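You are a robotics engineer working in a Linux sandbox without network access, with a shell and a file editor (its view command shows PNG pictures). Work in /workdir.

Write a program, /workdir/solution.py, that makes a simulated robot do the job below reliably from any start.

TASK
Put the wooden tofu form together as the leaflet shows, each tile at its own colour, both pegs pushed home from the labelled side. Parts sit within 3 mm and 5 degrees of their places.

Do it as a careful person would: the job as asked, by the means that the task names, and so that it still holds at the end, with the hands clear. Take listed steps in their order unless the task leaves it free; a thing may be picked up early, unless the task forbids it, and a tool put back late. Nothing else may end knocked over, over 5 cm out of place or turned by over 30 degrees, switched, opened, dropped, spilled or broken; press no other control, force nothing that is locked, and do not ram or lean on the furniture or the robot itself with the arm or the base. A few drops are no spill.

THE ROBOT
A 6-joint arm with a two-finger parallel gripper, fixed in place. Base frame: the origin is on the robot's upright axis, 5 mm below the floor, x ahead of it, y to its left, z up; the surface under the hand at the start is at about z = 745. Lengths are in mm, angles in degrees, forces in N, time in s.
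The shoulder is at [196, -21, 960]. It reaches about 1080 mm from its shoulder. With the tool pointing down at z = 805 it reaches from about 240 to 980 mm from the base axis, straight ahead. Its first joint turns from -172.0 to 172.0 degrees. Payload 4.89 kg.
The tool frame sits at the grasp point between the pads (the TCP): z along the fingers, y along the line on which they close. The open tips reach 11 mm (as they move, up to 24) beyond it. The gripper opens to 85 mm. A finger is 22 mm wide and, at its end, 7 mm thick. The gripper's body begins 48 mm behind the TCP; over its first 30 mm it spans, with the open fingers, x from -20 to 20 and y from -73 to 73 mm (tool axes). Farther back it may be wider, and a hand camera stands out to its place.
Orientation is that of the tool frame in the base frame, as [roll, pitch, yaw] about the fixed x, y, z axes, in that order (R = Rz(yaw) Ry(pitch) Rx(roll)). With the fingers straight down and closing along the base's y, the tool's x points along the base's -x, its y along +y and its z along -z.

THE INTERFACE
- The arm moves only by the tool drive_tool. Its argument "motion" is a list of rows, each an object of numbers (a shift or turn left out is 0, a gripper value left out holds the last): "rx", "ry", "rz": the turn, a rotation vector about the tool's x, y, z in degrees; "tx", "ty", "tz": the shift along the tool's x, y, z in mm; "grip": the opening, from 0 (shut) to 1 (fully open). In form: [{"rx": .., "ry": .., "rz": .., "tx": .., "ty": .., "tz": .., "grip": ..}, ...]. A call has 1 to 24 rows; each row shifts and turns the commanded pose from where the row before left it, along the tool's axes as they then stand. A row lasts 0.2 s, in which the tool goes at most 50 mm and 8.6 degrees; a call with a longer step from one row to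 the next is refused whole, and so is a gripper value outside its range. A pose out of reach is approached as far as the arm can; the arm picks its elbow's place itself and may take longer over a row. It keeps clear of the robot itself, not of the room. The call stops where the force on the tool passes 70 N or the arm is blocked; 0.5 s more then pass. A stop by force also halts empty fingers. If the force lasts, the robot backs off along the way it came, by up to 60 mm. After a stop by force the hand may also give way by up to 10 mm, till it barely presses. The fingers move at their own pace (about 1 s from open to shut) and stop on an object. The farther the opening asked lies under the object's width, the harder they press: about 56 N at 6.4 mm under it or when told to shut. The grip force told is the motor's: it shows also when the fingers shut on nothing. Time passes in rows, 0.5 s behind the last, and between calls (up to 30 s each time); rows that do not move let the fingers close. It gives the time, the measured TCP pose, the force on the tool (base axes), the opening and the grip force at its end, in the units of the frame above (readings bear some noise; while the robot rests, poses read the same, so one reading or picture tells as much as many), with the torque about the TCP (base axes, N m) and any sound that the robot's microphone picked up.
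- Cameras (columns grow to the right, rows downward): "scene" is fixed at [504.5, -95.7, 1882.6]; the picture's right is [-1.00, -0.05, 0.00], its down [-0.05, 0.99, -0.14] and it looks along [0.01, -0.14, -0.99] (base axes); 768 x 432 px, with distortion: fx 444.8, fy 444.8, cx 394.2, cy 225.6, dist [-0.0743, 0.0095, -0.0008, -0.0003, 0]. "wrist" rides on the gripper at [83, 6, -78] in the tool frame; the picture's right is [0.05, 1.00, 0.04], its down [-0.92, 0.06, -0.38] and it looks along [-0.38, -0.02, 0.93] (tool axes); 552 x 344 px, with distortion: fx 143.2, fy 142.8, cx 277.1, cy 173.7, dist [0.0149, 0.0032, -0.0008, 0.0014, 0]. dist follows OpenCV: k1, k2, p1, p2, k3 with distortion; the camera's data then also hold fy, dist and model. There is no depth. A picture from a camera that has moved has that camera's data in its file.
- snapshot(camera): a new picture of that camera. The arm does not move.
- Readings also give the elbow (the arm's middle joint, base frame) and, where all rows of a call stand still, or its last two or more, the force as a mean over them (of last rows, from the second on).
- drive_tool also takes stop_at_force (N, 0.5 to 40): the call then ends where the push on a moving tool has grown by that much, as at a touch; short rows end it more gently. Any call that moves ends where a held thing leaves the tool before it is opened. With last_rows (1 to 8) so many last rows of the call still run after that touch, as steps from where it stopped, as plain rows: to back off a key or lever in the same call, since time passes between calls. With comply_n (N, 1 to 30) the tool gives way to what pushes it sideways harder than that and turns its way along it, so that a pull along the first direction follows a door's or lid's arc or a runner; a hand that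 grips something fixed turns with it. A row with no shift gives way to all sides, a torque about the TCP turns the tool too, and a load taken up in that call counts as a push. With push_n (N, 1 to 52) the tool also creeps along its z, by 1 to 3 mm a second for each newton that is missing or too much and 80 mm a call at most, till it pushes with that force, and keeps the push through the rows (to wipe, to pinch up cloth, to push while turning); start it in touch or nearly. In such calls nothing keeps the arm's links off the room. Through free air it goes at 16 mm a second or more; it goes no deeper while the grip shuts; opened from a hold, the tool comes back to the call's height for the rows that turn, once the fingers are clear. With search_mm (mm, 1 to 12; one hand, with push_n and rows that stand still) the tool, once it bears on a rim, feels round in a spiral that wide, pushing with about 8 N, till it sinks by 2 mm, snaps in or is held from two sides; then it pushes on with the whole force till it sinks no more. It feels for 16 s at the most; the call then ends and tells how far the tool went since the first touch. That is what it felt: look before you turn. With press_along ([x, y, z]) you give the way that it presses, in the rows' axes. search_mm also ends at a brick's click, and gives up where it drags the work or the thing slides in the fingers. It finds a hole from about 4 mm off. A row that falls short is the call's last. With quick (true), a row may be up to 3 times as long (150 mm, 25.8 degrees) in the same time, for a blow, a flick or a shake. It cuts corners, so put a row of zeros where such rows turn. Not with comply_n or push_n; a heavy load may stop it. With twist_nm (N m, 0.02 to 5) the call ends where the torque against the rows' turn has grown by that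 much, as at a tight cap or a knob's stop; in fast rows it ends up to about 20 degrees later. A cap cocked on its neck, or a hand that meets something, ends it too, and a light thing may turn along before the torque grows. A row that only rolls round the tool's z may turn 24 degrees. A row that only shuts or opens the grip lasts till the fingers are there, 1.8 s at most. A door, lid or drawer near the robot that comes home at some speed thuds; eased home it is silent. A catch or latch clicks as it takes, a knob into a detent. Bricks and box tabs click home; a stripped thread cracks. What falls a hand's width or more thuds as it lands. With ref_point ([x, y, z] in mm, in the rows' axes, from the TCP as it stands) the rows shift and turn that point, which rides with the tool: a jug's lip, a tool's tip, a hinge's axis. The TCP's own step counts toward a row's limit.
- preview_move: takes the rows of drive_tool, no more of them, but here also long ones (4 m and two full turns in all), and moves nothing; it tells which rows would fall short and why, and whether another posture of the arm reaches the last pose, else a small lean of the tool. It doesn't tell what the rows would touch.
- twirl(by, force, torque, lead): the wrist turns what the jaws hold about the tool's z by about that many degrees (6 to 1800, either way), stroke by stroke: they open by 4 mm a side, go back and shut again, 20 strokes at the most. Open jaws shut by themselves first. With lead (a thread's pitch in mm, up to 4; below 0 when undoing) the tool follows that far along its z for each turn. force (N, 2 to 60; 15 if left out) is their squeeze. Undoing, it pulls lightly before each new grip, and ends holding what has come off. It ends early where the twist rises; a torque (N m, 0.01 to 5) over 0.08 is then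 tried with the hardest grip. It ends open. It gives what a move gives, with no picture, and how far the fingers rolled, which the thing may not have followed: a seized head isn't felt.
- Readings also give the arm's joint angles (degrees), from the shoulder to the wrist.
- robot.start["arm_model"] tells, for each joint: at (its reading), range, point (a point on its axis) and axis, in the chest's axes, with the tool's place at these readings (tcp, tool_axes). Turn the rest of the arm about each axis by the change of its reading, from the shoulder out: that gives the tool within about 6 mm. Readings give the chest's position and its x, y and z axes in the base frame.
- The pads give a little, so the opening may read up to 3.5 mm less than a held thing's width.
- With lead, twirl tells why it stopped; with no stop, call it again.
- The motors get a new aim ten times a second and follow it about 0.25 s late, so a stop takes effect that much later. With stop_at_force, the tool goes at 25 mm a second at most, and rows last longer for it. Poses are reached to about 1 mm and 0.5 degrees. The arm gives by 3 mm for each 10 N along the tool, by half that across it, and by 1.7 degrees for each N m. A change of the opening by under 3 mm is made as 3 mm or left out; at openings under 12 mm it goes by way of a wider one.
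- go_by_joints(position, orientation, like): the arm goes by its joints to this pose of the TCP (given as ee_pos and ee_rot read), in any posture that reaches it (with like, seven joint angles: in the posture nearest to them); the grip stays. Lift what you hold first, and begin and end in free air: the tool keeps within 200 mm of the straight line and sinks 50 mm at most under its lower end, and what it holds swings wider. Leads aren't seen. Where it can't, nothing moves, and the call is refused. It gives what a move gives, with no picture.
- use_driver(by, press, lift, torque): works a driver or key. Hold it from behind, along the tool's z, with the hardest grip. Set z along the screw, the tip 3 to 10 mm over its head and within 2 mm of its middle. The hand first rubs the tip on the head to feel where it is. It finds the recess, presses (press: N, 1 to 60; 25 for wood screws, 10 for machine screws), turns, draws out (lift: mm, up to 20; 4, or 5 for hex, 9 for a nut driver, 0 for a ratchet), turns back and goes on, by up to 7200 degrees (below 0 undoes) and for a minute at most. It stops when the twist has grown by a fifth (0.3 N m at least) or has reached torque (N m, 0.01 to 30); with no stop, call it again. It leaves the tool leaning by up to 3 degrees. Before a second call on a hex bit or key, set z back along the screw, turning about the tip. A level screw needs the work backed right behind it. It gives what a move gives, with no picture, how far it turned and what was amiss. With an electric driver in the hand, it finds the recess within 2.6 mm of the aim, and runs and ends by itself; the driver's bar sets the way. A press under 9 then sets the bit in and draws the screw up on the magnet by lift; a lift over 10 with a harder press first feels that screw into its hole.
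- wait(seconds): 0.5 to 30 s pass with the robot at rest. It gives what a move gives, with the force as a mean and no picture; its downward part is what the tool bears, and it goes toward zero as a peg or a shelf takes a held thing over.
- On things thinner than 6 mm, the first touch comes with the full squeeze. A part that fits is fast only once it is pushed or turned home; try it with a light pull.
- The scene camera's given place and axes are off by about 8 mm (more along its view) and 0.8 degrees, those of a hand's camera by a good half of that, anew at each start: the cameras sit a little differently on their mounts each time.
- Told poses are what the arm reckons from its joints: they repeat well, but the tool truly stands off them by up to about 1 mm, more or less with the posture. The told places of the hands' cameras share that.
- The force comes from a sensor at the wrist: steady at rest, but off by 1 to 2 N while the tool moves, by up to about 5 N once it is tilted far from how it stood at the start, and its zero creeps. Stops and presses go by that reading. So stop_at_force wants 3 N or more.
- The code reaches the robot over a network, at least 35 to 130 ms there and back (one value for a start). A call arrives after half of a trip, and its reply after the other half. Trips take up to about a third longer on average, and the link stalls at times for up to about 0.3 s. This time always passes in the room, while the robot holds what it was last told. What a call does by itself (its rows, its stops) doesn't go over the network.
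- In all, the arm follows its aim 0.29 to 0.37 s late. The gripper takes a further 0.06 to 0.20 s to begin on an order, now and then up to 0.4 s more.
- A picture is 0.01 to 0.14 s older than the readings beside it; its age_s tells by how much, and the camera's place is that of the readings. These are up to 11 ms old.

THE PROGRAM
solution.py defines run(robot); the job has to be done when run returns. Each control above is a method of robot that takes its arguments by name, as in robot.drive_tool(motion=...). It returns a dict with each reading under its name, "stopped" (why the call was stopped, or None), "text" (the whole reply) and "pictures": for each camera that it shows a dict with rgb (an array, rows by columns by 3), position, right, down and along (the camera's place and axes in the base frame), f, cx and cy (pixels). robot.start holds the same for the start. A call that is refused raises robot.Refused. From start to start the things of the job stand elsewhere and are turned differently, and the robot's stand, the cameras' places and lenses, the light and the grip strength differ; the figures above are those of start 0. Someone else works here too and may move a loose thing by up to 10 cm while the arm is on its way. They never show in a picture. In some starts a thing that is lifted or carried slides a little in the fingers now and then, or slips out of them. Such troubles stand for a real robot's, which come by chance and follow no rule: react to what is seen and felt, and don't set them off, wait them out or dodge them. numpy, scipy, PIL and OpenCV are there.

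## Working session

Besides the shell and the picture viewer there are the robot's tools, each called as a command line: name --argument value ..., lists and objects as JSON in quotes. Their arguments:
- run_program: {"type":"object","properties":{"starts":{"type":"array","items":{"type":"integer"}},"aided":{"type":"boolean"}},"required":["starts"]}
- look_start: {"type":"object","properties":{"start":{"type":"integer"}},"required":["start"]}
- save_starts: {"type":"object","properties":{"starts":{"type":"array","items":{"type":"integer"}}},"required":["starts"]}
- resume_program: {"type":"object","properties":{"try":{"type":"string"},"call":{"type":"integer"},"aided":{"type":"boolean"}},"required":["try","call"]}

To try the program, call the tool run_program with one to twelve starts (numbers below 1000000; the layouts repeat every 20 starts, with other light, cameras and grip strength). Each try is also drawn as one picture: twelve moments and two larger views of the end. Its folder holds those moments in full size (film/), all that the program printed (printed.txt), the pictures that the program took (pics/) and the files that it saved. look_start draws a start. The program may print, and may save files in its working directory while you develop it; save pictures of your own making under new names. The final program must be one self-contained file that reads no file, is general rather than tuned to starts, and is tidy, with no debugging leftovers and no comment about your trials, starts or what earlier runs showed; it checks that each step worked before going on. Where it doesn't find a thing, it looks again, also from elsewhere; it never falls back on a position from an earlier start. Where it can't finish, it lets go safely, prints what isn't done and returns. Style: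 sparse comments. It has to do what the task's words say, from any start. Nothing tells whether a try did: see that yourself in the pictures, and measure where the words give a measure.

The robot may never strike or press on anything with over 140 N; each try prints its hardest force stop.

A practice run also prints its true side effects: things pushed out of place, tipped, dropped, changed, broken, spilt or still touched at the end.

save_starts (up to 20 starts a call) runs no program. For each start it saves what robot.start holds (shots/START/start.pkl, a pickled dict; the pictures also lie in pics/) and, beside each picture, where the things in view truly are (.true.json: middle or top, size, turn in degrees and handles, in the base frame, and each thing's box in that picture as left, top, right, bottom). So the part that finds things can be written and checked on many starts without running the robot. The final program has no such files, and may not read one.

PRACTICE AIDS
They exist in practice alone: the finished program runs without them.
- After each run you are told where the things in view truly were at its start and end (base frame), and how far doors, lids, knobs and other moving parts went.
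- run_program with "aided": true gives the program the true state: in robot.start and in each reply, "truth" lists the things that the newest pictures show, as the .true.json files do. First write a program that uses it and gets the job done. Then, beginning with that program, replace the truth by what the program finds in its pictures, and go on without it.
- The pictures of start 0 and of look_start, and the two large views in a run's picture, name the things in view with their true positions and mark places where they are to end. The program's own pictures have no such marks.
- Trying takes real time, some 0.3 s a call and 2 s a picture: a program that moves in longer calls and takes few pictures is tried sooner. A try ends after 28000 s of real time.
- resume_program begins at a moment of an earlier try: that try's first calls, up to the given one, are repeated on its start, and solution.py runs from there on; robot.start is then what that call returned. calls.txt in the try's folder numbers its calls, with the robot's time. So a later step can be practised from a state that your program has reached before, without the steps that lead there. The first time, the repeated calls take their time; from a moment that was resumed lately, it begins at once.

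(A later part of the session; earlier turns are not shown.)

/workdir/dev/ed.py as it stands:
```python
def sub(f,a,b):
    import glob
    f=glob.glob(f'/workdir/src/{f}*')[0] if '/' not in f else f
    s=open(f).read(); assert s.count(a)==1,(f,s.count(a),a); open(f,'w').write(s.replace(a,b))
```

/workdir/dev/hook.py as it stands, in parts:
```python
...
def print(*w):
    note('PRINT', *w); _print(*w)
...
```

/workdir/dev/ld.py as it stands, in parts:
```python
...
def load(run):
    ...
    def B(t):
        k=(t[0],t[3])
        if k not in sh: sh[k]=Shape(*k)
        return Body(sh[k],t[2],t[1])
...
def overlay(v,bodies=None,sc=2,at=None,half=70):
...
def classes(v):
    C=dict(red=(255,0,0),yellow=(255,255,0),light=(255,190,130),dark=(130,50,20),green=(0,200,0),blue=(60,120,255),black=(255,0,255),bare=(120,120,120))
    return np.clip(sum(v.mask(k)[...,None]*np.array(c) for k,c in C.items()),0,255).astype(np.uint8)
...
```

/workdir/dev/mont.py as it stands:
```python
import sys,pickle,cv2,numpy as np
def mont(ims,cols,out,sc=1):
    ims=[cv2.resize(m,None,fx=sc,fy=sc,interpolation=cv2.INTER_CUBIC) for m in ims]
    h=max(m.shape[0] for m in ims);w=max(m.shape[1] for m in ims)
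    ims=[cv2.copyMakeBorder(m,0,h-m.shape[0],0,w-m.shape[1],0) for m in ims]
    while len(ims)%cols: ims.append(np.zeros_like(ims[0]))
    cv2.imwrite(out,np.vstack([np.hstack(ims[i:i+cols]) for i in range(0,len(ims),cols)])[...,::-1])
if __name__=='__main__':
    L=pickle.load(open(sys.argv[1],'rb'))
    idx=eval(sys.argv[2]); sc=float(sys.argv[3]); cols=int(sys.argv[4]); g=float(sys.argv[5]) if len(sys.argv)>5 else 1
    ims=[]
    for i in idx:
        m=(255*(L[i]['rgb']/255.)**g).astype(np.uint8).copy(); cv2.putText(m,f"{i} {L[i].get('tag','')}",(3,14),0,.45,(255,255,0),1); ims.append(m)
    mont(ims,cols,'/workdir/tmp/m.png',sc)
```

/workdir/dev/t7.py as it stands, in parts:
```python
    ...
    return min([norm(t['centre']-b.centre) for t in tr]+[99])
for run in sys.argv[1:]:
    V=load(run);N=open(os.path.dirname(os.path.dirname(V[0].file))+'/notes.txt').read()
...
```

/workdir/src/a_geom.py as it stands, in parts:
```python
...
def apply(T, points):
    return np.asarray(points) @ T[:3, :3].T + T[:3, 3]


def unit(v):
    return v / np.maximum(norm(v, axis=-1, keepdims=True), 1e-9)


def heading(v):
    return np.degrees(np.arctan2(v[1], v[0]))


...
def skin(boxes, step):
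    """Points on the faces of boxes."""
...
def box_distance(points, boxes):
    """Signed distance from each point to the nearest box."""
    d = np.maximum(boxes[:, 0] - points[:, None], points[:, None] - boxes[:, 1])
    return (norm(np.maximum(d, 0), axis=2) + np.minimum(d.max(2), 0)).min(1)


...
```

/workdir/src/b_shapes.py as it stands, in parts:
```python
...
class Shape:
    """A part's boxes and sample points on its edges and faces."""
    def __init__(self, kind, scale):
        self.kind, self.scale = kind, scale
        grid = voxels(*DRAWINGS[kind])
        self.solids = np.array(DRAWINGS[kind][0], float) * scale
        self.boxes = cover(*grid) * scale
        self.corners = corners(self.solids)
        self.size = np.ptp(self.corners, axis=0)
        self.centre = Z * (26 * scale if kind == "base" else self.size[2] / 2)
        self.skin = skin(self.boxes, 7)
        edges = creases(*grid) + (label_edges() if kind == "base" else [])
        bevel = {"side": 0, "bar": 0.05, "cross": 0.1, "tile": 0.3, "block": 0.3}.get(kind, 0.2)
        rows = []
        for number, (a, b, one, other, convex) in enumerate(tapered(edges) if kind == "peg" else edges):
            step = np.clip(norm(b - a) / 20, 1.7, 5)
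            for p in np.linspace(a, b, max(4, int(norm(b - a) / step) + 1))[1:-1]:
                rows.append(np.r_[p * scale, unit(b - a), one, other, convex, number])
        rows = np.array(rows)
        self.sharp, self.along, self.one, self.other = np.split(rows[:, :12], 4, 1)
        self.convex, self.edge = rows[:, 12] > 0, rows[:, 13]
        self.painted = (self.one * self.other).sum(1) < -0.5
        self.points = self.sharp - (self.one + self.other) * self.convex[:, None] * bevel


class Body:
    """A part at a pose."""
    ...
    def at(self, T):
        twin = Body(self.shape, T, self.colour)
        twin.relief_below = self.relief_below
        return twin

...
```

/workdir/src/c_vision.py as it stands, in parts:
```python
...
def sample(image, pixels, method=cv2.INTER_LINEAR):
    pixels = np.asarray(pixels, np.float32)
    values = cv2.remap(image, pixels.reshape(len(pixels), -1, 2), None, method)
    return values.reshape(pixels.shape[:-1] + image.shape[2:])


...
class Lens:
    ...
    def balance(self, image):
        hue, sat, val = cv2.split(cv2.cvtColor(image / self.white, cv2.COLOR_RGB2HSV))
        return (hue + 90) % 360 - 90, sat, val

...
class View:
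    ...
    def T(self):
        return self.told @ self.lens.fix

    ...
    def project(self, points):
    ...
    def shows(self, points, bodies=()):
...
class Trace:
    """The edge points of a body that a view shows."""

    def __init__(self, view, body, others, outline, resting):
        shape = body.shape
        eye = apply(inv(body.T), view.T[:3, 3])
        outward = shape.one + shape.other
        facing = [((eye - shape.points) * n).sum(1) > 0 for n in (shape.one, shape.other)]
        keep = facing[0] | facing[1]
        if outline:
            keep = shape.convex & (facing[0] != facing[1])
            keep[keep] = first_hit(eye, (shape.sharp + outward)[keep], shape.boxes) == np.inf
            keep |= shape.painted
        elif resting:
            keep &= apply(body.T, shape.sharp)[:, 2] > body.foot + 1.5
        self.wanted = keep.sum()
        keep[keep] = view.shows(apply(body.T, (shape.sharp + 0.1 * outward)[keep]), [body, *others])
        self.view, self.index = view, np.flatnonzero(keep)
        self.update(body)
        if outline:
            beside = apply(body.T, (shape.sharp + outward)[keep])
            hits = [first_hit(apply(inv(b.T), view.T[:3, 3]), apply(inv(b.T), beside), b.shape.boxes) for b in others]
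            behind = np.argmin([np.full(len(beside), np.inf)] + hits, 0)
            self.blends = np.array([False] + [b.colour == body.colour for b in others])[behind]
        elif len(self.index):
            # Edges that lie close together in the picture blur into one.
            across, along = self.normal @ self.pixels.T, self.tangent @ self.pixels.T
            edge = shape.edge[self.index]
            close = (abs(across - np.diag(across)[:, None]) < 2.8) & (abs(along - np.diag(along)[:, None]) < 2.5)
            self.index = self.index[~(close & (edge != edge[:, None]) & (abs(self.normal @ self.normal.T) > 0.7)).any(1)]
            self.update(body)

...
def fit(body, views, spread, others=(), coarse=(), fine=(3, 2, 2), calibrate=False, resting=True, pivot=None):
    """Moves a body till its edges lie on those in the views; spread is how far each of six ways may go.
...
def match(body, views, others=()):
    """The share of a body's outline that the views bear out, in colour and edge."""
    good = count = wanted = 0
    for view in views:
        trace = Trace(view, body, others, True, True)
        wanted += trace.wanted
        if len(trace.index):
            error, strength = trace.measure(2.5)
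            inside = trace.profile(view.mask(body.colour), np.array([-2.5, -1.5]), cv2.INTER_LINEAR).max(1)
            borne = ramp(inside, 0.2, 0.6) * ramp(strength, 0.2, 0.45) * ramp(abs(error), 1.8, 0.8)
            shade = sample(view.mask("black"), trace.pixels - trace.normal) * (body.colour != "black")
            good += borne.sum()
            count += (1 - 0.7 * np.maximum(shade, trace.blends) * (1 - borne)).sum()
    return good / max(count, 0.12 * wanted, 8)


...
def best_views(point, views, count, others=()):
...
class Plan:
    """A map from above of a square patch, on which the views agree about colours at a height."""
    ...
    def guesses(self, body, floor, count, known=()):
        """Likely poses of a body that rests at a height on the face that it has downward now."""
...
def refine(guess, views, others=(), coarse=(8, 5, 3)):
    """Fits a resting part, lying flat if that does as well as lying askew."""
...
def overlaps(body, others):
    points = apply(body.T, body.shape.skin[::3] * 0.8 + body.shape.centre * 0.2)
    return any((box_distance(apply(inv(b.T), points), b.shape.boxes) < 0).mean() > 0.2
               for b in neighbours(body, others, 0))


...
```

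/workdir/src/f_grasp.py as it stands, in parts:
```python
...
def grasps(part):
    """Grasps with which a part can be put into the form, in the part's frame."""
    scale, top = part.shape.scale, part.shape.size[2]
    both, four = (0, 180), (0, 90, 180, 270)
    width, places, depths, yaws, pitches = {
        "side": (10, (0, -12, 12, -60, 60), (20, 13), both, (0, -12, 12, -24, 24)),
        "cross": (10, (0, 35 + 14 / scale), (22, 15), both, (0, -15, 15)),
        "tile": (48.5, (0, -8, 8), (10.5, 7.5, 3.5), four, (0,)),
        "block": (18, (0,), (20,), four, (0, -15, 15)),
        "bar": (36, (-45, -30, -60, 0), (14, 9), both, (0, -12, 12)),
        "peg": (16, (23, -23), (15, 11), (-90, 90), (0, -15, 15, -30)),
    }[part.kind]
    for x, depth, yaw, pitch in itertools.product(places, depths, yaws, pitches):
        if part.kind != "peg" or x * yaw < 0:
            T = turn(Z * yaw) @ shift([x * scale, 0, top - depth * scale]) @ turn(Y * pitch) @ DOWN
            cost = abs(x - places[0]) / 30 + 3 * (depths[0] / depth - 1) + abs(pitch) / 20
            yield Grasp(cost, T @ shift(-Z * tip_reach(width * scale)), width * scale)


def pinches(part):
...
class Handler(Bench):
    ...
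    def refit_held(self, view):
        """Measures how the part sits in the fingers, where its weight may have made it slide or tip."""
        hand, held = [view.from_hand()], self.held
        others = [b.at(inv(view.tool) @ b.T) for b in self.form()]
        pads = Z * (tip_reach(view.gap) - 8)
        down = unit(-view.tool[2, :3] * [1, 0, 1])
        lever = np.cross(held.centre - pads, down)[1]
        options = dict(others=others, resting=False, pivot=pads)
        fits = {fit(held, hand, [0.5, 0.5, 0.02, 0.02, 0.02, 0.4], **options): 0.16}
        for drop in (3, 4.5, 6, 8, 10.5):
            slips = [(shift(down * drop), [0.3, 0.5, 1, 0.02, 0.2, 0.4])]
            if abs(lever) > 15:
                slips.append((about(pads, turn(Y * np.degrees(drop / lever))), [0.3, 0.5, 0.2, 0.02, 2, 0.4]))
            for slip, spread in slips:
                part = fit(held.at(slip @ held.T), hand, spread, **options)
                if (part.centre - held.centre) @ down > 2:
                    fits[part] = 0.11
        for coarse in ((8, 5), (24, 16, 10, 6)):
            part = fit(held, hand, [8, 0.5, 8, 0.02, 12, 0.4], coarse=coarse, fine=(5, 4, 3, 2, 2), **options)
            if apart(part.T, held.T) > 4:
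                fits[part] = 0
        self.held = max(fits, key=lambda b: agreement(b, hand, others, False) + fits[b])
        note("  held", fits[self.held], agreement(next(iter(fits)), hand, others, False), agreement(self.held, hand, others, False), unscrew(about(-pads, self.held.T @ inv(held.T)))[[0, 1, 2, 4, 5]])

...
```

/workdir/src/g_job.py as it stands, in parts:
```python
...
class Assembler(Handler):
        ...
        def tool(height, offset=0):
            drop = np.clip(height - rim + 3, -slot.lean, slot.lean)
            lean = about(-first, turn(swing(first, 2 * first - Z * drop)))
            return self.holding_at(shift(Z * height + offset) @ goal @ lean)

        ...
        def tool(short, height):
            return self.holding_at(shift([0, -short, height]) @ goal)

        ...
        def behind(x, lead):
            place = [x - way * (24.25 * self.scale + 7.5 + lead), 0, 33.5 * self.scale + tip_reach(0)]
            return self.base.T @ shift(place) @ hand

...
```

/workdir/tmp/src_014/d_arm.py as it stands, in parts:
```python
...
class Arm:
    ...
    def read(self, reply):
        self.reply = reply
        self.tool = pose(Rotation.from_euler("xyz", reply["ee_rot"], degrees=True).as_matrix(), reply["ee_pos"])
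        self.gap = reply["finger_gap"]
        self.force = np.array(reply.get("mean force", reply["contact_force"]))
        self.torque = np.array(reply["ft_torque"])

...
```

```bash
cd /workdir && awk '/locking peg$/{c++} c>=1' runs/015_start12/notes.txt | grep -v " base \| held 0.16" | cut -c1-150 | head -130
```

```text
1020s p133 locking peg
1026s p135   seen 0.99 [ 0. -0. 1.] 0.00 6.53 [vs truth [ 0.96 0.03 -1.48] y-0.8 t0/0]
1026s p135   plan 2.37 31.89 [ 0. -22.84 27.2 ] 0.00
1037s p136   pre-grasp 0.99 [vs truth [ 0.78 0.2 -0.89] y-0.2 t0/0]
1041s p136   at grasp [ 0.32 0.12 0.47 -0.1 -0.1 -0.19]
1043s p136   gap 16.10 15.89 67.70 [1.41 0.51 0.79]
1061s p137   touch -0.51 [-1.04 -1.08 1. ]
1064s p138   held 0.11 0.61 0.68 [-0.02 -0.32 -0.01 -8.52 -0.17]
1074s p138   aligned [ 0.01 -41.16 0.08]
1075s p138   pushed [ -0.15 -35.23 1.2 ] [-0.33 -1.21 0.3 ] True
1075s p139   peg at [ 0.82 -38.49 1.16]
1078s p140   aligned [ -0.2 -41.09 0.77]
1080s p140   pushed [ -0.4 -34.59 2.18] [-0.52 -1.57 0.7 ] True
1080s p141   peg at [ 0.32 -38.92 2.12]
1084s p142   aligned [ -0.02 -41.13 -0.57]
1087s p142   pushed [ 0.15 -28.64 -1.12] [-1.17 -3.53 0.09] False
1087s p143   peg at [ 1.72 -37.97 -1.16]
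1092s p144   aligned [ 0.24 -41.35 1.15]
1094s p144   pushed [ 0.24 -33.12 1.57] [-0.16 -1.43 0.2 ] True
1094s p145   peg at [ 1.67 -39.13 1.53]
1096s p146   held 0.11 0.51 0.58 [-0.08 -0.12 -0.06 -6.19 -0.1 ]
1105s p146   aligned [ -0.62 -40.62 -9.95]
1108s p146   pushed [ 0.21 -28.93 -1.21] [ 0.45 -3.44 -0.11] False
1108s p147   peg at [ 1.64 -38.89 -1.42]
1120s p148 PRINT locking peg: it doesn't go in
1120s p148 locking peg
1135s p149   put down 0.37 [ 0. -0. 1.] 0.22 [0.6 0.6 0.5]
1152s p151 stock True peg 0.74 [ 0. -0. 1.] [vs truth [-201.16 270.12 9.26] y-73.4 t22/0]
1152s p151   seen 1.00 [-0. 0. 1.] 0.00 7.15 [vs truth [ 0.47 0.77 -0.85] y-0.7 t0/0]
1152s p151   plan 2.35 31.89 [ 0. -22.84 27.2 ] 0.00
1168s p152   pre-grasp 0.98 [vs truth [ 0.22 0.48 -0.16] y-0.4 t0/0]
1172s p152   at grasp [-0.07 0.62 0.51 -0.2 -0. -0.06]
1174s p152   gap 16.10 15.89 67.70 [1.29 0.58 0.07]
1189s p153   touch -0.31 [-0.14 -1.02 1.4 ]
1196s p154   aligned [ 0.23 -40.85 0.48]
1199s p154   pushed [ 0.17 -29.09 0.02] [-1.38 -3.2 -1.61] False
1199s p155   peg at [ 0.23 -30.29 0.12]
1202s p155   pushed [ 0.24 -21.9 0.05] [-0.95 -2.64 -2.31] False
1202s p156   held 0.11 0.54 0.60 [-0.36 -0.35 -0.14 -9.81 -0.1 ]
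1202s p156   peg at [ 0.26 -32.09 -8.2 ]
1216s p156   squeeze 69.90 70.50 55.61 0.10 [-0.04 -0.92 -0.25]
1218s p156   squeeze 66.00 66.30 55.61 0.20 [ 0.04 -1.32 0.02]
1219s p156   squeeze 61.80 62.90 55.61 2.40 [-1.55 -0.38 -0.04]
1221s p156   squeeze 58.40 59.30 55.61 1.50 [-0.46 -2.03 0.08]
1222s p156   squeeze 54.80 55.90 55.61 5.00 [-0.79 -4.78 -0.63]
1224s p156   squeeze 51.40 55.90 55.61 34.10 [ 0.32 -2.08 -0.03]
1226s p156   squeeze 49.61 55.90 55.61 41.20 [ 0.3 -2.15 -0.12]
1234s p156   squeeze 61.00 61.60 33.76 0.00 [-0.37 -0.64 0.92]
1235s p156   squeeze 57.10 57.70 33.76 0.10 [-0.59 -0.94 -0.04]
1237s p156   squeeze 53.20 54.10 33.76 1.50 [-1.12 -3.44 -0.74]
1238s p156   squeeze 49.60 50.40 33.76 1.40 [-0.66 -1.82 0.5 ]
1240s p156   squeeze 45.90 46.30 33.76 2.00 [-0.38 -2.17 0.08]
1241s p156   squeeze 41.80 42.10 33.76 2.50 [-0.03 -0.84 -0.7 ]
1243s p156   squeeze 37.60 38.00 33.76 1.90 [-0.37 -3.51 -1.31]
1244s p156   squeeze 33.50 34.10 33.76 6.70 [-2.76 -3.37 0.15]
1250s p156   squeeze 29.60 34.10 33.76 26.40 [-3.25 -2.97 0.01]
1257s p156   squeeze 27.76 34.10 33.76 39.80 [-0.9 -1.4 0.1]
1265s p158   merits [1.61 1.57 0.62 0.53 0.54 0.54 0.4 ]
1265s p158   inspect 0.78 [-0.18 0.33 -1.21 -2.97 1.23 -0.38] [vs truth [-0.43 -0.33 -1.32] y-0.6 t3/4]
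1265s p158 locking peg
1273s p160   seen 0.14 [ 0. -0. 1.] 22.18 9.10 [vs truth [-42.16 815.12 -88.74] y-141.4 t22/4]
1311s p174   seen 1.00 [ 0. -0. 1.] 0.00 -0.71 [vs truth [ 1.3 0.1 -0.72] y0.4 t0/0]
1311s p174   plan 2.33 31.89 [ 0. -22.84 27.2 ] 0.00
1320s p175   pre-grasp 1.00 [vs truth [ 1.23 0.13 -0.89] y0.2 t0/0]
1325s p175   at grasp [-0.22 0.06 -0.52 -0.1 0. 0.12]
1327s p175   gap 16.10 15.89 67.80 [1.23 1. 0.22]
1342s p176   touch -0.79 [-0.38 -1.08 0.2 ]
1351s p177   aligned [ 0.07 -40.97 0.28]
1354s p177   pushed [ 0.24 -29.38 -0.47] [ 0.94 -3.2 -1.11] False
1354s p178   peg at [ 0.05 -30.67 -0.58]
1356s p178   pushed [ 0.12 -23.07 -0.54] [ 0.78 -3.6 -0.61] False
1356s p179   peg at [ 0.04 -29.38 -0.63]
1371s p179   squeeze 68.30 68.90 55.61 0.10 [ 0.1 -1.02 0.08]
1373s p179   squeeze 64.40 64.70 55.61 0.20 [-0.58 -0.82 -0.49]
1374s p179   squeeze 60.20 61.10 55.61 1.90 [ 0.26 -0.96 -0.88]
1376s p179   squeeze 56.60 57.70 55.61 1.90 [-0.17 -0.23 -0.27]
1377s p179   squeeze 53.20 55.90 55.61 18.20 [ 0.25 -1.39 -0.23]
1379s p179   squeeze 51.40 55.90 55.61 32.10 [ 0.2 -0.31 1.77]
1380s p179   squeeze 49.61 55.90 55.61 39.30 [ 0.12 -0.67 1.83]
1388s p179   squeeze 60.80 61.10 33.76 0.10 [ 0.43 -1.21 -0.44]
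1390s p179   squeeze 56.60 56.40 33.76 0.10 [-0.38 -1.4 0.18]
1391s p179   squeeze 51.90 52.50 33.76 1.30 [ 0.36 -3.21 -0.42]
1393s p179   squeeze 48.00 48.90 33.76 1.60 [ 0.33 -3.55 -0.34]
1394s p179   squeeze 44.40 45.20 33.76 3.30 [-0.05 -1.13 -0.34]
1396s p179   squeeze 40.70 42.10 33.76 4.20 [-0.22 -1.64 0.06]
1397s p179   squeeze 37.60 38.50 33.76 4.00 [ 1.73 -2.94 0.75]
1399s p179   squeeze 34.00 37.20 33.76 15.60 [ 1.92 -4.65 0.59]
1400s p179   squeeze 32.70 36.40 33.76 25.00 [ 2.16 -3.94 0.31]
1407s p179   squeeze 28.90 34.30 33.76 29.90 [ 2.56 -2.29 0.5 ]
1408s p179   squeeze 29.80 34.30 33.76 30.00 [ 2.81 -0.41 0.56]
1410s p179   squeeze 27.76 34.10 33.76 39.50 [1.98 0.17 0.77]
1418s p181   merits [1.77 1.54 0.66 0.43 0.31 0.37 0.33]
1418s p181   inspect 0.85 [-0.6 -1.24 -0.29 -4.84 1.11 -0.52] [vs truth [ 0.51 -0.33 -0.6 ] y-0.1 t5/5]
1427s p185   merits [1.8 1.7 0.6 0.54 0.4 0.35 0.31]
1427s p185   inspect 0.84 [-0.24 -1.44 -0.1 -4.53 -0.64 -0.02] [vs truth [ 0.56 0.06 -0.61] y0.5 t5/5]
1427s p185 PRINT locking peg: it doesn't sit in its place
1427s p185 locking peg
1436s p189 stock True peg 0.70 [-0. 1. -0.] [vs truth [125.29 272.9 -69.7 ] y-84.6 t5/5]
1445s p191   seen 0.78 [-0. -0. 1.] 5.18 102.14 [vs truth [ 0.48 -0.32 -1.39] y-0.0 t5/5]
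1445s p191   plan 2.28 31.89 [ 0. -29.11 26.38] 15.00
1455s p192   pre-grasp 0.93 [vs truth [ 0.85 -0.07 -1.23] y-0.5 t5/5]
1459s p192   at grasp [ 0.54 -0.2 0.14 -0.12 0.11 -0.07]
1461s p192   gap 16.10 15.89 68.00 [ 0.71 1.83 -0.32]
1466s p193 SOUND heard: thud
1469s p193 stopped: stopped in row 8: the held thing left the tool; the commanded pose is now the measured one
1470s p193 PRINT locking peg: it slipped out of the fingers
1470s p193 locking peg
1513s p209 stock True peg 0.67 [-0. -0. 1.] [vs truth [-424.84 -777.06 -105.96] y20.1 t9/3]
1522s p211 stock False peg 0.86 [-0. 0. 1.] [vs truth [-381.09 -678.4 -101.14] y69.0 t41/1]
1522s p211   seen 0.21 [-0. -0. 1.] 9.03 -4.22 [vs truth [-424.84 -777.06 -105.96] y20.1 t9/3]
1526s p213   seen 0.23 [-0. 0. 1.] 40.67 0.71 [vs truth [-381.09 -678.4 -101.14] y69.0 t41/1]
1561s p225 stock True peg 0.63 [ 0. 1. -0.] [vs truth [-523.28 -706.24 -86.76] y94.4 t0/3]
1586s p231 stock True peg 0.94 [-0. 1. 0.] [vs truth [-703.23 -742.83 -77.82] y98.8 t16/3]
1586s p231   seen 0.15 [ 0. 1. -0.] 0.00 0.37 [vs truth [-523.28 -706.24 -86.76] y94.4 t0/3]
1594s p233 stock True peg 0.66 [ 1. 0. -0.] [vs truth [-463.94 -496.87 -105.91] y36.5 t0/3]
1594s p233   seen 0.25 [-0. 1. 0.] 15.50 7.14 [vs truth [-703.23 -742.83 -77.82] y98.8 t16/3]
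1594s p233 PRINT locking peg: it was not found
1594s p233 locking peg
1602s p235   seen 0.34 [ 1. 0. -0.] 0.00 1.09 [vs truth [-463.94 -496.87 -105.91] y36.5 t0/3]
1634s p247 stock True peg 0.76 [-1. 0. -0.] [vs truth [-423.14 -756.24 -87.37] y162.3 t2/3]
1644s p249 stock False peg 0.81 [-0. -0. 1.] [vs truth [-388.92 -671.16 -99.3 ] y68.8 t34/1]
1644s p249   seen 0.24 [-1. 0. -0.] 2.48 18.79 [vs truth [-423.14 -756.24 -87.37] y162.3 t2/3]
1648s p251   seen 0.25 [-0. -0. 1.] 34.02 4.32 [vs truth [-388.92 -671.16 -99.3 ] y68.8 t34/1]
1683s p263 stock True peg 0.67 [0. 1. 0.] [vs truth [-526.5 -731. -68.9] y96.8 t0/3]
1709s p269   seen 0.17 [0. 1. 0.] 0.00 18.24 [vs truth [-526.5 -731. -68.9] y96.8 t0/3]
1745s p281 PRINT locking peg: it was not found
1750s p281 PRINT Not in place: locking peg
```

```bash
cd /workdir && for s in 12 13; do grep -B9 -A16 "tile: it slipped" runs/015_start$s/notes.txt | grep -v " base \| held 0.16\|insert:" | cut -c1-170; echo; done; for s in 1 6 14; do awk '/locking peg$/{c++} c>=1' runs/015_start$s/notes.txt | grep "inspect\|held 0.11\|held 0 \|touch\|PRINT"| cut -c1-150; done
```

```text
206s p38   plan 2.21 64.16 [ 0. 0. 22.5] 0.00
222s p39   pre-grasp 0.98 [vs truth [0.92 0.63 0.05] y-0.1 t15/14]
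226s p39   at grasp [-0.09 -0.66 -0.33 -0.04 -0.03 -0.21]
228s p39   gap 48.40 48.16 64.60 [ 0.39 -1.18 0.21]
232s p40   relief 15.18 15.18
232s p40 SOUND heard: thud
235s p40 stopped: stopped in row 13: the held thing left the tool; the commanded pose is now the measured one
236s p40 PRINT green tile: it slipped out of the fingers
236s p40 green tile
247s p44 stock False tile 0.98 [-0. -0. 1.] [vs truth [ 0.28 0.36 -0.45] y-0.1 t0/0]
252s p46   seen 0.95 [-0. -0. 1.] 0.00 8.45 [vs truth [-0.11 0.07 0.47] y-0.1 t0/0]
252s p46   plan 2.21 64.16 [ 0. 0. 22.5] 0.00
270s p47   pre-grasp 0.89 [vs truth [-0.2 -0.31 -0.14] y-0.2 t0/0]
274s p47   at grasp [-0.22 0.21 -0. 0. 0.1 0.03]
276s p47   gap 48.40 48.16 66.00 [ 0.23 0.48 -0.01]
279s p48   relief 9.43 9.43
298s p50   aligned [ 0.1 0.05 48.6 ] [ 0.1 0.05 48.6 ] [0. 0.]
301s p50   feel 0 [ 0.03 0.13 38.5 ] [ 0.03 0.13 38.5 ] [-0.2 0.3 0.6] [-0.04 0. 0.01]
--
426s p63   plan 1.43 64.16 [ 0. 0. 25.48] 0.00
436s p64   pre-grasp 0.99 [vs truth [ 0.27 0.01 -0.32] y-0.3 t0/0]
441s p64   at grasp [ 0.16 -0.2 0.1 0.1 0.1 -0. ]
443s p64   gap 48.40 48.16 64.00 [ 0.15 -0.18 0.65]
446s p65   relief 9.89 9.89
446s p65 SOUND heard: thud
448s p65 stopped: stopped in row 8: the held thing left the tool; the commanded pose is now the measured one
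450s p65 PRINT yellow tile: it slipped out of the fingers
450s p65 yellow tile
460s p69 stock False tile 0.93 [0. 0. 1.] [vs truth [ 0.84 0.01 -0.74] y-0.3 t0/0]
465s p71   seen 0.94 [ 0. -0. 1.] 0.00 -0.24 [vs truth [ 0.53 -0.18 -0.22] y-0.4 t0/0]
465s p71   plan 1.43 64.16 [ 0. 0. 25.48] 0.00
476s p72   pre-grasp 0.98 [vs truth [ 0.23 -0.31 -0.14] y-0.6 t0/0]
480s p72   at grasp [-0.27 0.65 -0.32 0.1 0. -0.22]
482s p72   gap 48.40 48.16 63.70 [0.44 0.49 0.7 ]
485s p73   relief 18.03 18.03
500s p75   aligned [ 0.21 -0.21 48.6 ] [ 0.21 -0.21 48.6 ] [0. 0.]
503s p75   feel 0 [-0.1 0.16 38.5 ] [-0.1 0.16 38.5 ] [0.8 0.7 0.3] [-0.11 0.13 0. ]

386s p53   inspect 0.93 [ 1.13 0.59 -1.71 -0.02 -0.77 -0.67] [vs truth [-0.06 0.36 -2.01] y-0.9 t1/0]
386s p53 yellow tile
392s p55 stock True cross 0.66 [ 0. -0. 1.] [vs truth [-0.1 0.37 -0.65] y0.1 t1/0]
392s p55   seen 0.95 [-0. -0. 1.] 13.33 -1.36 [vs truth [ 0.04 0.82 -0.89] y0.1 t13/12]
392s p55   plan 1.39 66.83 [ 0. 0. 25.24] 0.00
407s p56   pre-grasp 1.00 [vs truth [ 0.34 0.78 -0.89] y0.3 t13/12]
411s p56   at grasp [-0.13 0.64 -0.02 -0.02 -0.11 -0.05]
413s p56   gap 51.10 50.83 65.20 [0.74 0.16 1.38]
415s p56 stopped: stopped in row 4: the held thing left the tool; the commanded pose is now the measured one
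416s p56 PRINT yellow tile: it slipped out of the fingers
416s p56 yellow tile
428s p60 stock False tile 0.85 [-0. 0. 1.] [vs truth [-0.77 0.21 -0.92] y0.1 t12/11]
428s p60 stock True cross 0.62 [ 0. 0. -1.] [vs truth [-0.13 0.37 -1. ] y0.1 t0/0]
436s p62 stock True cross 0.65 [ 0. -0. 1.] [vs truth [ 0.3 0.23 -1.22] y-0.0 t0/0]
436s p62   seen 0.91 [-0. -0. 1.] 12.61 -0.84 [vs truth [-0.52 0.03 -0.82] y-0.3 t13/11]
436s p62   plan 1.39 66.83 [ 0. 0. 25.24] 0.00
449s p63   pre-grasp 0.98 [vs truth [-0.39 -0.06 -0.96] y-0.4 t12/11]
454s p63   at grasp [ 0.38 0.48 -0.23 -0. -0.01 -0.2 ]
456s p63   gap 51.10 50.83 65.10 [0.73 0.02 1.49]
459s p64   relief 9.08 9.08
473s p66   aligned [ 0.08 -0.02 50.44] [ 0.08 -0.02 50.44] [0. 0.]

1010s p125   touch 0.61 [ 0.2 -0.5 1.8]
1057s p132   inspect 0.89 [ 0.13 0.36 0.27 0.2 0.14 -0.31] [vs truth [0.54 0.73 0.52] y-0.0 t0/0]
1098s p136   touch -0.34 [ 0.41 -0.58 1.6 ]
1154s p144   inspect 0.85 [ 0.23 -0.29 -0.79 2.14 -1.58 1. ] [vs truth [ 0.35 -0.63 -0.59] y1.1 t3/1]
1155s p144 PRINT The tofu form is put together.
986s p121   held 0.11 0.50 0.64 [-0.07 0.22 2.56 -0.01 0.18]
993s p121   touch 0.17 [-0.29 -0.29 1.6 ]
1004s p124   held 0.11 0.53 0.63 [ 0.03 0.12 -0.01 -5.16 0.08]
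1066s p126   inspect 0.93 [ 0.11 -0.9 -0.28 -2.63 0.67 0.47] [vs truth [ 0.55 -0.37 0.19] y0.3 t3/3]
1098s p130   held 0.11 0.65 0.99 [-0.18 -0.33 -0.05 12.81 -0.02]
1117s p131 PRINT locking peg: it doesn't go in
1179s p136   touch 0.92 [ 0.38 -0.59 1.9 ]
1246s p141   inspect 0.88 [ 0.22 -0.49 -0.63 -1.75 -2.25 1.53] [vs truth [ 0.46 -0.28 -0.44] y1.6 t3/4]
1247s p141 PRINT The tofu form is put together.
971s p120   touch -0.82 [ 0.49 -0.4 1.2 ]
991s p125   held 0.11 0.48 0.66 [-0.25 0.42 -0.11 -9.55 0.07]
1035s p128   inspect 0.93 [ 0.22 -0.01 -0.7 -0.14 -1.63 0.04] [vs truth [-0.24 0.25 0.01] y-0.0 t2/1]
1071s p132   touch -0.31 [ 0.02 -0.22 1.2 ]
1088s p138   held 0.11 0.65 0.71 [-0.16 0.14 -0.07 -6.69 -0.02]
1121s p140   inspect 0.84 [ 0.4 0.21 -0.16 0.18 -1.85 0.69] [vs truth [0.2 0.6 0.05] y1.1 t2/0]
1123s p140 PRINT The tofu form is put together.
```

```bash
cd /workdir && cat > tmp/x.py <<'E'
exec(open('/workdir/dev/ld.py').read().split("if __name__")[0])
M=[]
for r,I in (('015_start3',(85,86)),('015_start13',(70,74))):
    V=load(r);M+=[overlay(V[i],None,1) for i in I];del V
V=load('015_start12');M+=[cv2.resize(overlay(V[i],None,3,apply(V[i].tool,Z*35),57),(344,344)) for i in (137,138,156)]
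M[4]=np.pad(M[4],((0,0),(0,208),(0,0)));M[5]=np.hstack([M[5][:,34:310],M[6][:,34:310]]);M.pop()
mont(M,2,'/workdir/tmp/o.png',1)
E
python3 tmp/x.py; grep -h "stock" runs/015_start3/notes.txt runs/015_start13/notes.txt | cut -c1-200 | head -14
```

```text
68s p22 stock ba96 si97 si97 cr92 cr87 cr87 cr81 bl99 bl95 bl99 pe100 pe99 ti98 ti99 ti99
862s p103 stock False cross 0.90 [0. 0. 1.] [vs truth [ 79.24 339.75 -8.81] y80.4 t0/0]
68s p22 stock True cross 0.63 [-0. -0. 1.] [vs truth [-0.04 0.74 -1.05] y0.4 t0/0] cross 0.64 [ 0. -0. -1.] [vs truth [-0.03 0.84 -0.22] y-0.1 t0/0]
68s p22 stock ba95 si95 si97 cr89 bl97 bl96 bl91 pe99 pe98 ti99 ti92 ti99 cr63 cr64
90s p24 stock False cross 0.92 [ 0. -0. 1.] [vs truth [259.31 446.52 2.49] y-26.9 t6/0] cross 0.87 [ 0. -0. 1.] [vs truth [344.42 506.84 13.47] y-27.3 t0/0]
304s p46 stock True cross 0.73 [ 0. -0. 1.] [vs truth [-0.28 1.4 -0.36] y0.2 t0/0]
392s p55 stock True cross 0.66 [ 0. -0. 1.] [vs truth [-0.1 0.37 -0.65] y0.1 t1/0]
428s p60 stock False tile 0.85 [-0. 0. 1.] [vs truth [-0.77 0.21 -0.92] y0.1 t12/11]
428s p60 stock True cross 0.62 [ 0. 0. -1.] [vs truth [-0.13 0.37 -1. ] y0.1 t0/0]
436s p62 stock True cross 0.65 [ 0. -0. 1.] [vs truth [ 0.3 0.23 -1.22] y-0.0 t0/0]
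499s p70 stock True cross 0.77 [-0. 0. 1.] [vs truth [245.55 457.03 8.92] y-35.7 t8/0]
```

View /workdir/tmp/o.png

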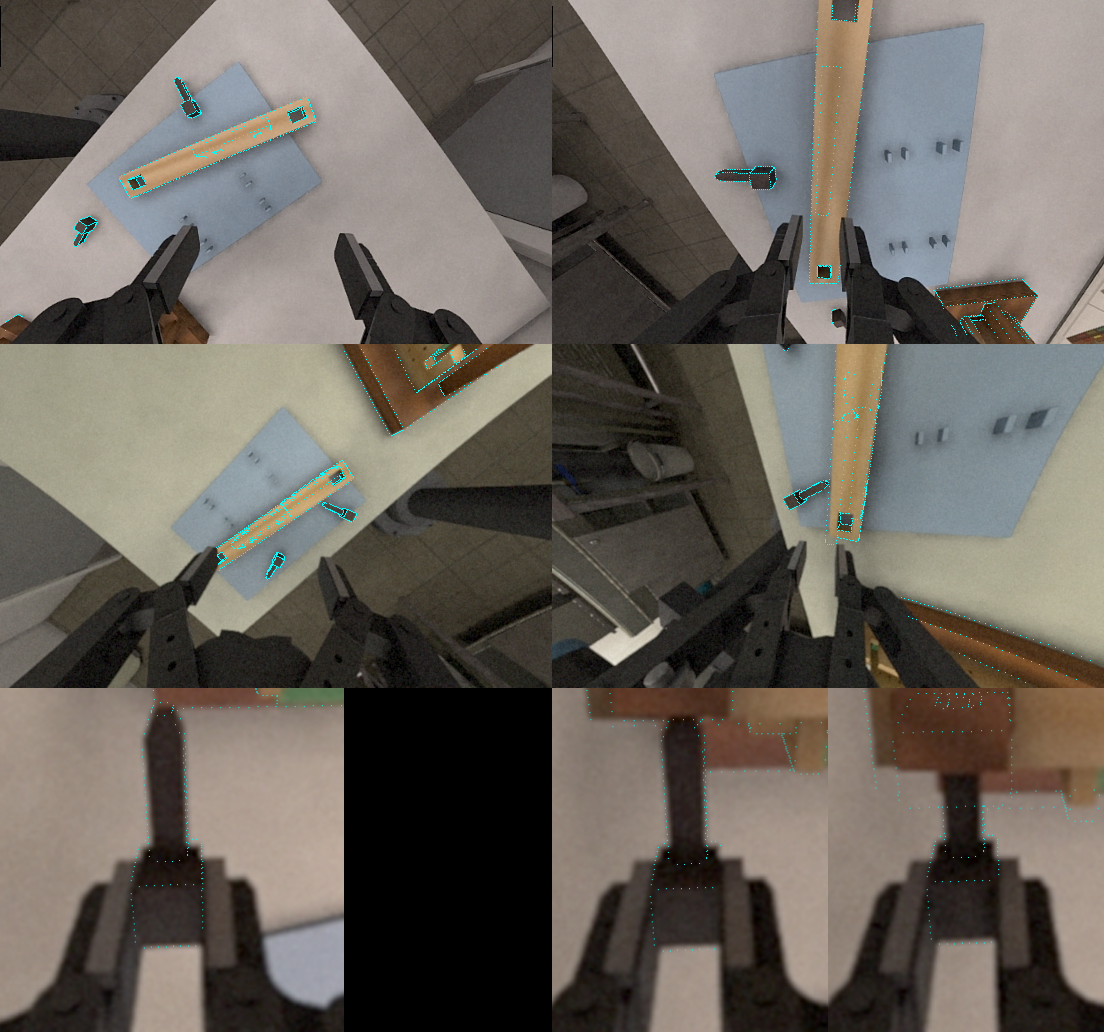

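```bash
cd /workdir
python3 - <<'E'
exec(open('dev/ed.py').read())
sub('c','''            beside = apply(body.T, (shape.sharp + outward)[keep])
''','''            beside = apply(body.T, np.r_[(shape.sharp + outward)[keep], (shape.sharp - 2 * outward)[keep]])
''')
sub('c','''for b in others])[behind]
''','''for b in others])[behind].reshape(2, -1).any(0)
''')
sub('c','''    """The edge points of a body that a view shows."""
''','''    """The edge points of a body that a view shows. Outline points blend where its own colour lies behind."""
''')
sub('c','''            good += borne.sum()
            count += (1 - 0.7 * np.maximum(shade, trace.blends) * (1 - borne)).sum()
''','''            good += borne[~trace.blends].sum()
            count += np.where(trace.blends, 0.2 - 0.17 * borne, 1 - 0.7 * shade * (1 - borne)).sum()
''')
sub('c','''    points = apply(body.T, body.shape.skin[::3] * 0.8 + body.shape.centre * 0.2)
    return any((box_distance(apply(inv(b.T), points), b.shape.boxes) < 0).mean() > 0.2
               for b in neighbours(body, others, 0))
''','''    outer = apply(body.T, body.shape.skin[::3])
    tests = (outer, 3, 0.03), (outer * 0.8 + body.centre * 0.2, 0, 0.2)
    return any((box_distance(apply(inv(b.T), points), b.shape.boxes) < -depth).mean() > share
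               for b in neighbours(body, others, 0) for points, depth, share in tests)
''')
sub('f','''        fits = {fit(held, hand, [0.5, 0.5, 0.02, 0.02, 0.02, 0.4], **options): 0.16}
''','''        self.held = fit(held, hand, [0.5, 0.5, 0.02, 0.02, 0.02, 0.4], **options)
        if held.kind == "peg":  # its height is found by touch
            return
        fits = {self.held: 0.16}
''')
sub('f','''abs(pitch) / 20
''','''abs(pitch) / 20
            if part.kind == "peg" and x < 0:  # pointing away from the camera
                cost += 3
''')
sub('b','"tile": 0.3, "block": 0.3}','"tile": 0.3, "block": 0.3, "peg": 0.35}')
E
cat > tmp/x.py <<'E'
exec(open('/workdir/dev/ld.py').read().split("if __name__")[0])
p=Body(Shape('peg',1),np.eye(4))
for g in list(grasps(p))[::8]: print(g.cost,apply(inv(g.T),[0,28,0]))
E
python3 tmp/x.py; grep -h "  seated" runs/01[245]*/notes.txt | awk '{print $6}' | tr -d ']' | python3 -c "
import sys,numpy as np
v=np.array([float(x) for x in sys.stdin if x.strip()]);print(len(v))" ; grep -h "  seated" runs/01[245]*/notes.txt | python3 -c "
import sys,re,numpy as np
v=np.array([np.mean([float(a.split()[2]) for a in re.findall(r'\[(.*?)\]',l)[:2]]) for l in sys.stdin]);print(np.histogram(v,np.arange(-3,5.1,.5))[0])"
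sed -i 's/^for run in sys.argv\[1:\]:/for run in sys.argv[1:]:\n    V=v=j=None/' dev/t7.py; python3 dev/t7.py 015_start13 015_start3 014_start2 015_start12 015_start14
```

```text
0.0 [51.    0.   27.22]
4.533333333333333 [-51.     0.    27.22]
231
[ 6  4  2  7 21 75 82  8  2  0  3  3  2  0 13  1]
015_start13 13 ba95 si95 si97 bl97 bl96 bl90 pe99 pe98 ti99 ti92 ti99 cr63 cr64 16s
    si98(si0) si85(ti0) ti93(ti0) ti93(ti1) ti96(cr4)
015_start3 15 ba96 si97 si97 cr92 cr87 cr87 bl99 bl95 bl99 pe100 pe98 ti98 ti99 ti99 cr86 11s
    si88(si6) si88(ti0) ti97(ti0) ti98(ti0) ti99(cr16) cr95(cr2) cr87(cr1) cr76(cr2)
014_start2 15 ba86 si95 si92 bl98 bl95 bl92 pe98 pe99 ti91 ti89 ti92 cr81 cr78 cr74 cr76 14s
    si79(si5) si83(ti0) ti97(ti0) ti97(ti0) ti94(cr13) cr90(cr2) cr88(cr3) cr69(cr2) cr78(bl0) bl76(bl3) bl76(bl10)
015_start12 15 ba97 si96 si95 cr94 cr81 cr83 cr81 bl100 bl94 bl91 pe99 pe87 ti97 ti85 ti99 11s
    si89(si0) si88(ti0) ti91(ti0) ti93(ti0) ti97(cr5) cr84(cr5) cr91(cr13) cr80(cr4) cr93(bl0) bl80(bl0) bl66(bl52) bl88(ba2) ba92(pe0) pe76!(pe3) pe86!
015_start14 15 ba93 si98 si92 cr95 cr94 cr93 cr92 bl98 bl96 bl98 pe100 pe100 ti95 ti96 ti96 8s
    si91(si3) si90(ti0) ti96(ti0) ti95(ti0) ti95(cr8) cr87(cr9) cr75(cr4) cr88(cr2) cr94(bl0) bl81(bl0) bl70(bl11) bl88(ba7) ba99(pe4) pe91(pe0) pe87
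```

```bash
cd /workdir && python3 - <<'E'
exec(open('dev/ed.py').read())
sub('f','''            if part.kind == "peg" and x < 0:  # pointing away from the camera
                cost += 3
''','')
E
cat > tmp/x.py <<'E'
exec(open('/workdir/dev/ld.py').read().split("if __name__")[0])
V=load('015_start13');k=23;B=V[k].bodies;S=V[5:23]
P=np.array([460,-600,764.])
vs=best_views(P,S,2)
plan=Plan(S,B[0].centre,750)
sh=[b for b in B if b.kind=='cross'][0].shape
known=[b for b in B if b.kind!='cross']
for g in sorted([g for z in (0,8,16) for g in plan.guesses(Body(sh,np.eye(4)),B[0].foot+z,8,known)],key=lambda g:-g.score)[:14]:
    r=refine(g,S,known);print(g.centre,round(heading(g.T[:3,0])),'%.2f'%g.score,r.centre,round(heading(r.T[:3,0])),'%.2f %.0f'%(r.score,r.tilt))
M=[]
for v in vs:
    x,y=np.clip(v.project(P),90,v.size-90).astype(int)
    M+=[overlay(v,B,3,P,90),cv2.resize(classes(v)[y-90:y+90,x-90:x+90],None,fx=3,fy=3)]
mont(M,2,'/workdir/tmp/o.png',1);print(V[0].lens.hue,V[0].lens.white)
E
python3 tmp/x.py
```

```text
[ 678.84 -672.33  763.2 ] 52 0.82 [ 682.54 -677.36  756.89] 52 0.22 0
[ 520.84 -544.33  763.2 ] 63 0.81 [ 519.01 -545.14  763.78] 61 0.60 0
[ 682.84 -674.33  755.2 ] 52 0.81 [ 682.56 -677.36  756.88] 52 0.22 0
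[ 674.84 -670.33  771.2 ] 46 0.77 [ 676.18 -666.89  773.72] 48 0.25 0
[ 520.84 -544.33  755.2 ] 63 0.76 [ 519.01 -545.14  763.76] 61 0.60 0
[ 776.84 -580.33  771.2 ] 34 0.73 [ 775.59 -582.19  771.53] 42 0.31 12
[904.84   9.67 771.2 ] 34 0.73 [890.41   2.47 769.92] 30 0.11 0
[ 402.84 -668.33  755.2 ] 69 0.71 [ 403.96 -665.26  762.95] 67 0.63 0
[854.84 -24.33 771.2 ] 34 0.70 [857.58 -22.61 774.25] 34 0.01 0
[910.84  11.67 763.2 ] 34 0.68 [906.36  11.67 766.52] 33 0.01 0
[960.84 -74.33 771.2 ] 40 0.66 [966.66 -81.15 770.08] 41 0.08 8
[ 478.84 -520.33  755.2 ] 63 0.66 [ 477.39 -522.54  763.52] 61 0.57 0
[ 402.84 -668.33  763.2 ] 69 0.65 [ 403.96 -665.26  762.95] 67 0.63 0
[ 480.84 -520.33  763.2 ] 63 0.63 [ 477.39 -522.53  763.52] 61 0.57 0
{'red': 3.814861297607422, 'dark': 22.031295776367188, 'light': 31.110095977783203, 'yellow': 47.31365966796875} [148.44 143.44 119.56]
```

View /workdir/tmp/o.png

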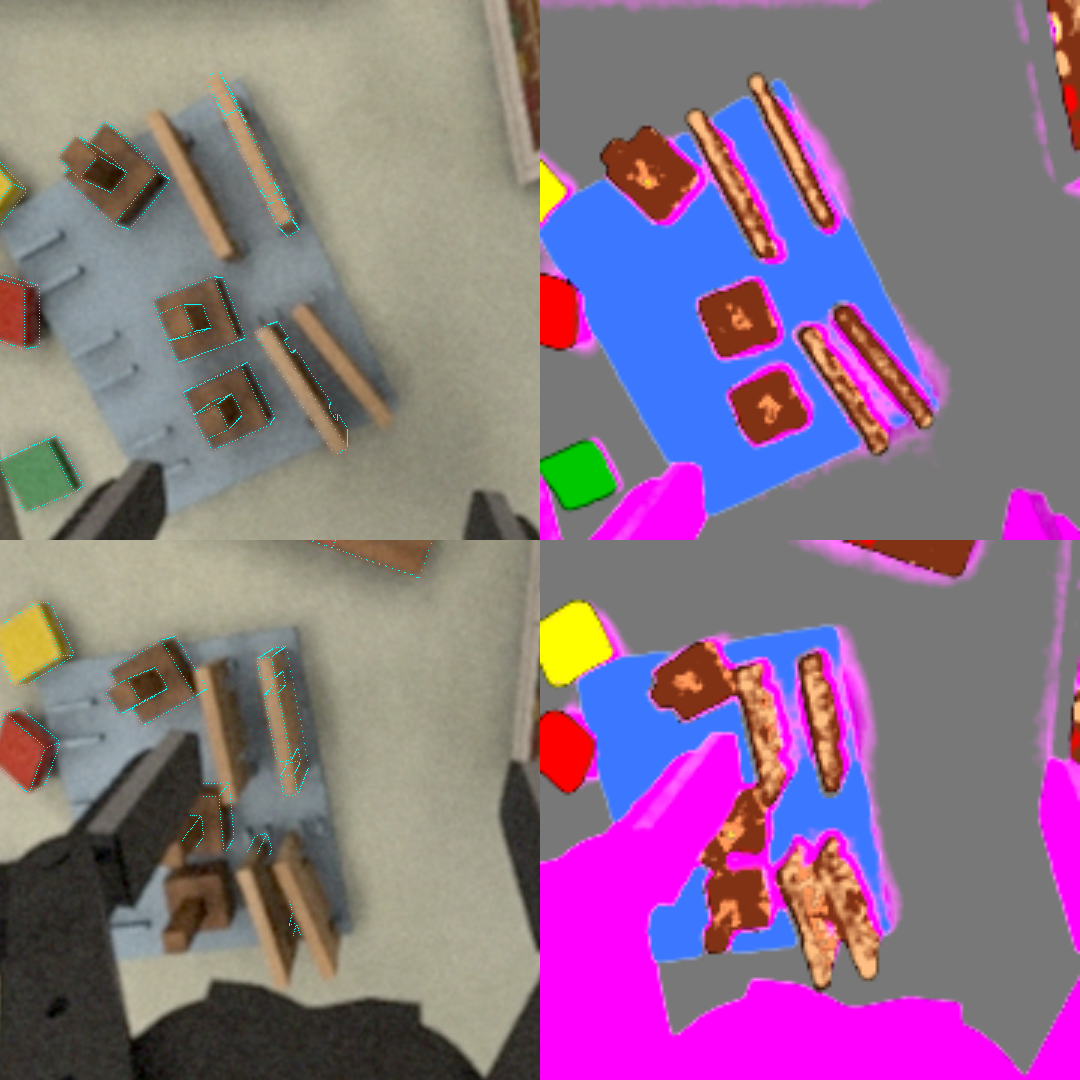

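```bash
cd /workdir && cat > dev/wood.py <<'E'
# gathers pixel samples of the two woods from logged runs -> tmp/wood.pkl
exec(open('/workdir/dev/ld.py').read().split("if __name__")[0])
D={}
for run in sys.argv[1:]:
    V=None;V=load(run);k=next(i for i,v in enumerate(V) if v.bodies);rows=[]
    for i,v in list(enumerate(V))[k-18:k+70]:
        B=v.bodies or V[k].bodies
        tr=v.truth
        B=[b for b in B if any(b.kind in t['name'] and norm(t['centre']-apply(b.T,Z*b.shape.size[2]/2))<4 for t in tr)]
        O=(v.bodies or V[k].bodies)+([v.held.at(v.tool@v.held.T)] if v.held else [])
        im=cv2.GaussianBlur(v.image,(0,0),.7)
        hue,sat,val=v.lens.balance(im)
        w=((sat<.15)&(val>.6)).astype(np.float32)*val**4
        sm=lambda a:cv2.resize(cv2.GaussianBlur(cv2.resize(a,None,fx=.125,fy=.125,interpolation=cv2.INTER_AREA),(0,0),7),tuple(v.size))
        loc=(sm(im/v.lens.white*w[...,None])+.003)/(sm(w)[...,None]+.003)
        for n,b in enumerate(B):
            if b.colour not in('light','dark'): continue
            s=b.shape.skin;P=skin(b.shape.solids+np.array([[2.5,2.5,0],[-2.5,-2.5,.2]]),4 if b.kind!='base' else 9)
            P=P[box_distance(P,b.shape.boxes).round(2)==.2]
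            if b.kind=='base': P=P[P[:,1]>-50]
            P=apply(b.T,P);P=P[v.shows(P,O)&(unit(v.T[:3,3]-P)[:,2]>.7)]
            if len(P)<12: continue
            px=v.project(P[::max(1,len(P)//40)])
            rows.append((b.kind,b.colour,i,sample(im,px)/v.lens.white,sample(loc.astype(np.float32),px)))
    D[run]=(rows,V[0].lens.hue,V[0].lens.white)
pickle.dump(D,open('tmp/wood.pkl','wb'))
E
python3 dev/wood.py 015_start1 015_start3 015_start6 015_start12 015_start13 015_start14 014_start2 014_start5 014_start7 012_start8 012_start9 012_start11 012_start35 011_start0 011_start16 011_start4
cat > tmp/x.py <<'E'
import pickle,numpy as np,cv2
np.set_printoptions(suppress=True,precision=2,linewidth=190)
D=pickle.load(open('tmp/wood.pkl','rb'))
def hsv(p):
    h,s,v=cv2.cvtColor(p[None].astype(np.float32),cv2.COLOR_RGB2HSV)[0].T;return (h+90)%360-90,s,v
for r,(rows,H,W) in D.items():
    o=[]
    for c in('light','dark'):
        R=[x for x in rows if x[1]==c];a=np.array([[np.median(u) for u in hsv(x[3])+hsv(x[3]/x[4])] for x in R])
        f=(a[:,0]-H['dark'])/max(H['light']-H['dark'],8)+.9*(a[:,2]-.6)
        q=lambda x,d:'/'.join(f'{u:.{d}f}' for u in np.percentile(x,[3,50,97]))
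        o.append(f"f {q(f,1)} h {q(a[:,0],0)} hl {q(a[:,3],0)} s {q(a[:,4]*100,0)} vl {q(a[:,5]*100,0)}")
    print(r[9:],'%.0f %.0f'%(H['light'],H['dark']),' | '.join(o))
E
python3 tmp/x.py
```

```text
Traceback (most recent call last):
  File "/workdir/dev/wood.py", line 5, in <module>
    V=None;V=load(run);k=next(i for i,v in enumerate(V) if v.bodies);rows=[]
                         ~~~~^^^^^^^^^^^^^^^^^^^^^^^^^^^^^^^^^^^^^^^
StopIteration
Traceback (most recent call last):
  File "/workdir/tmp/x.py", line 3, in <module>
    D=pickle.load(open('tmp/wood.pkl','rb'))
                  ~~~~^^^^^^^^^^^^^^^^^^^^^
FileNotFoundError: [Errno 2] No such file or directory: 'tmp/wood.pkl'
```

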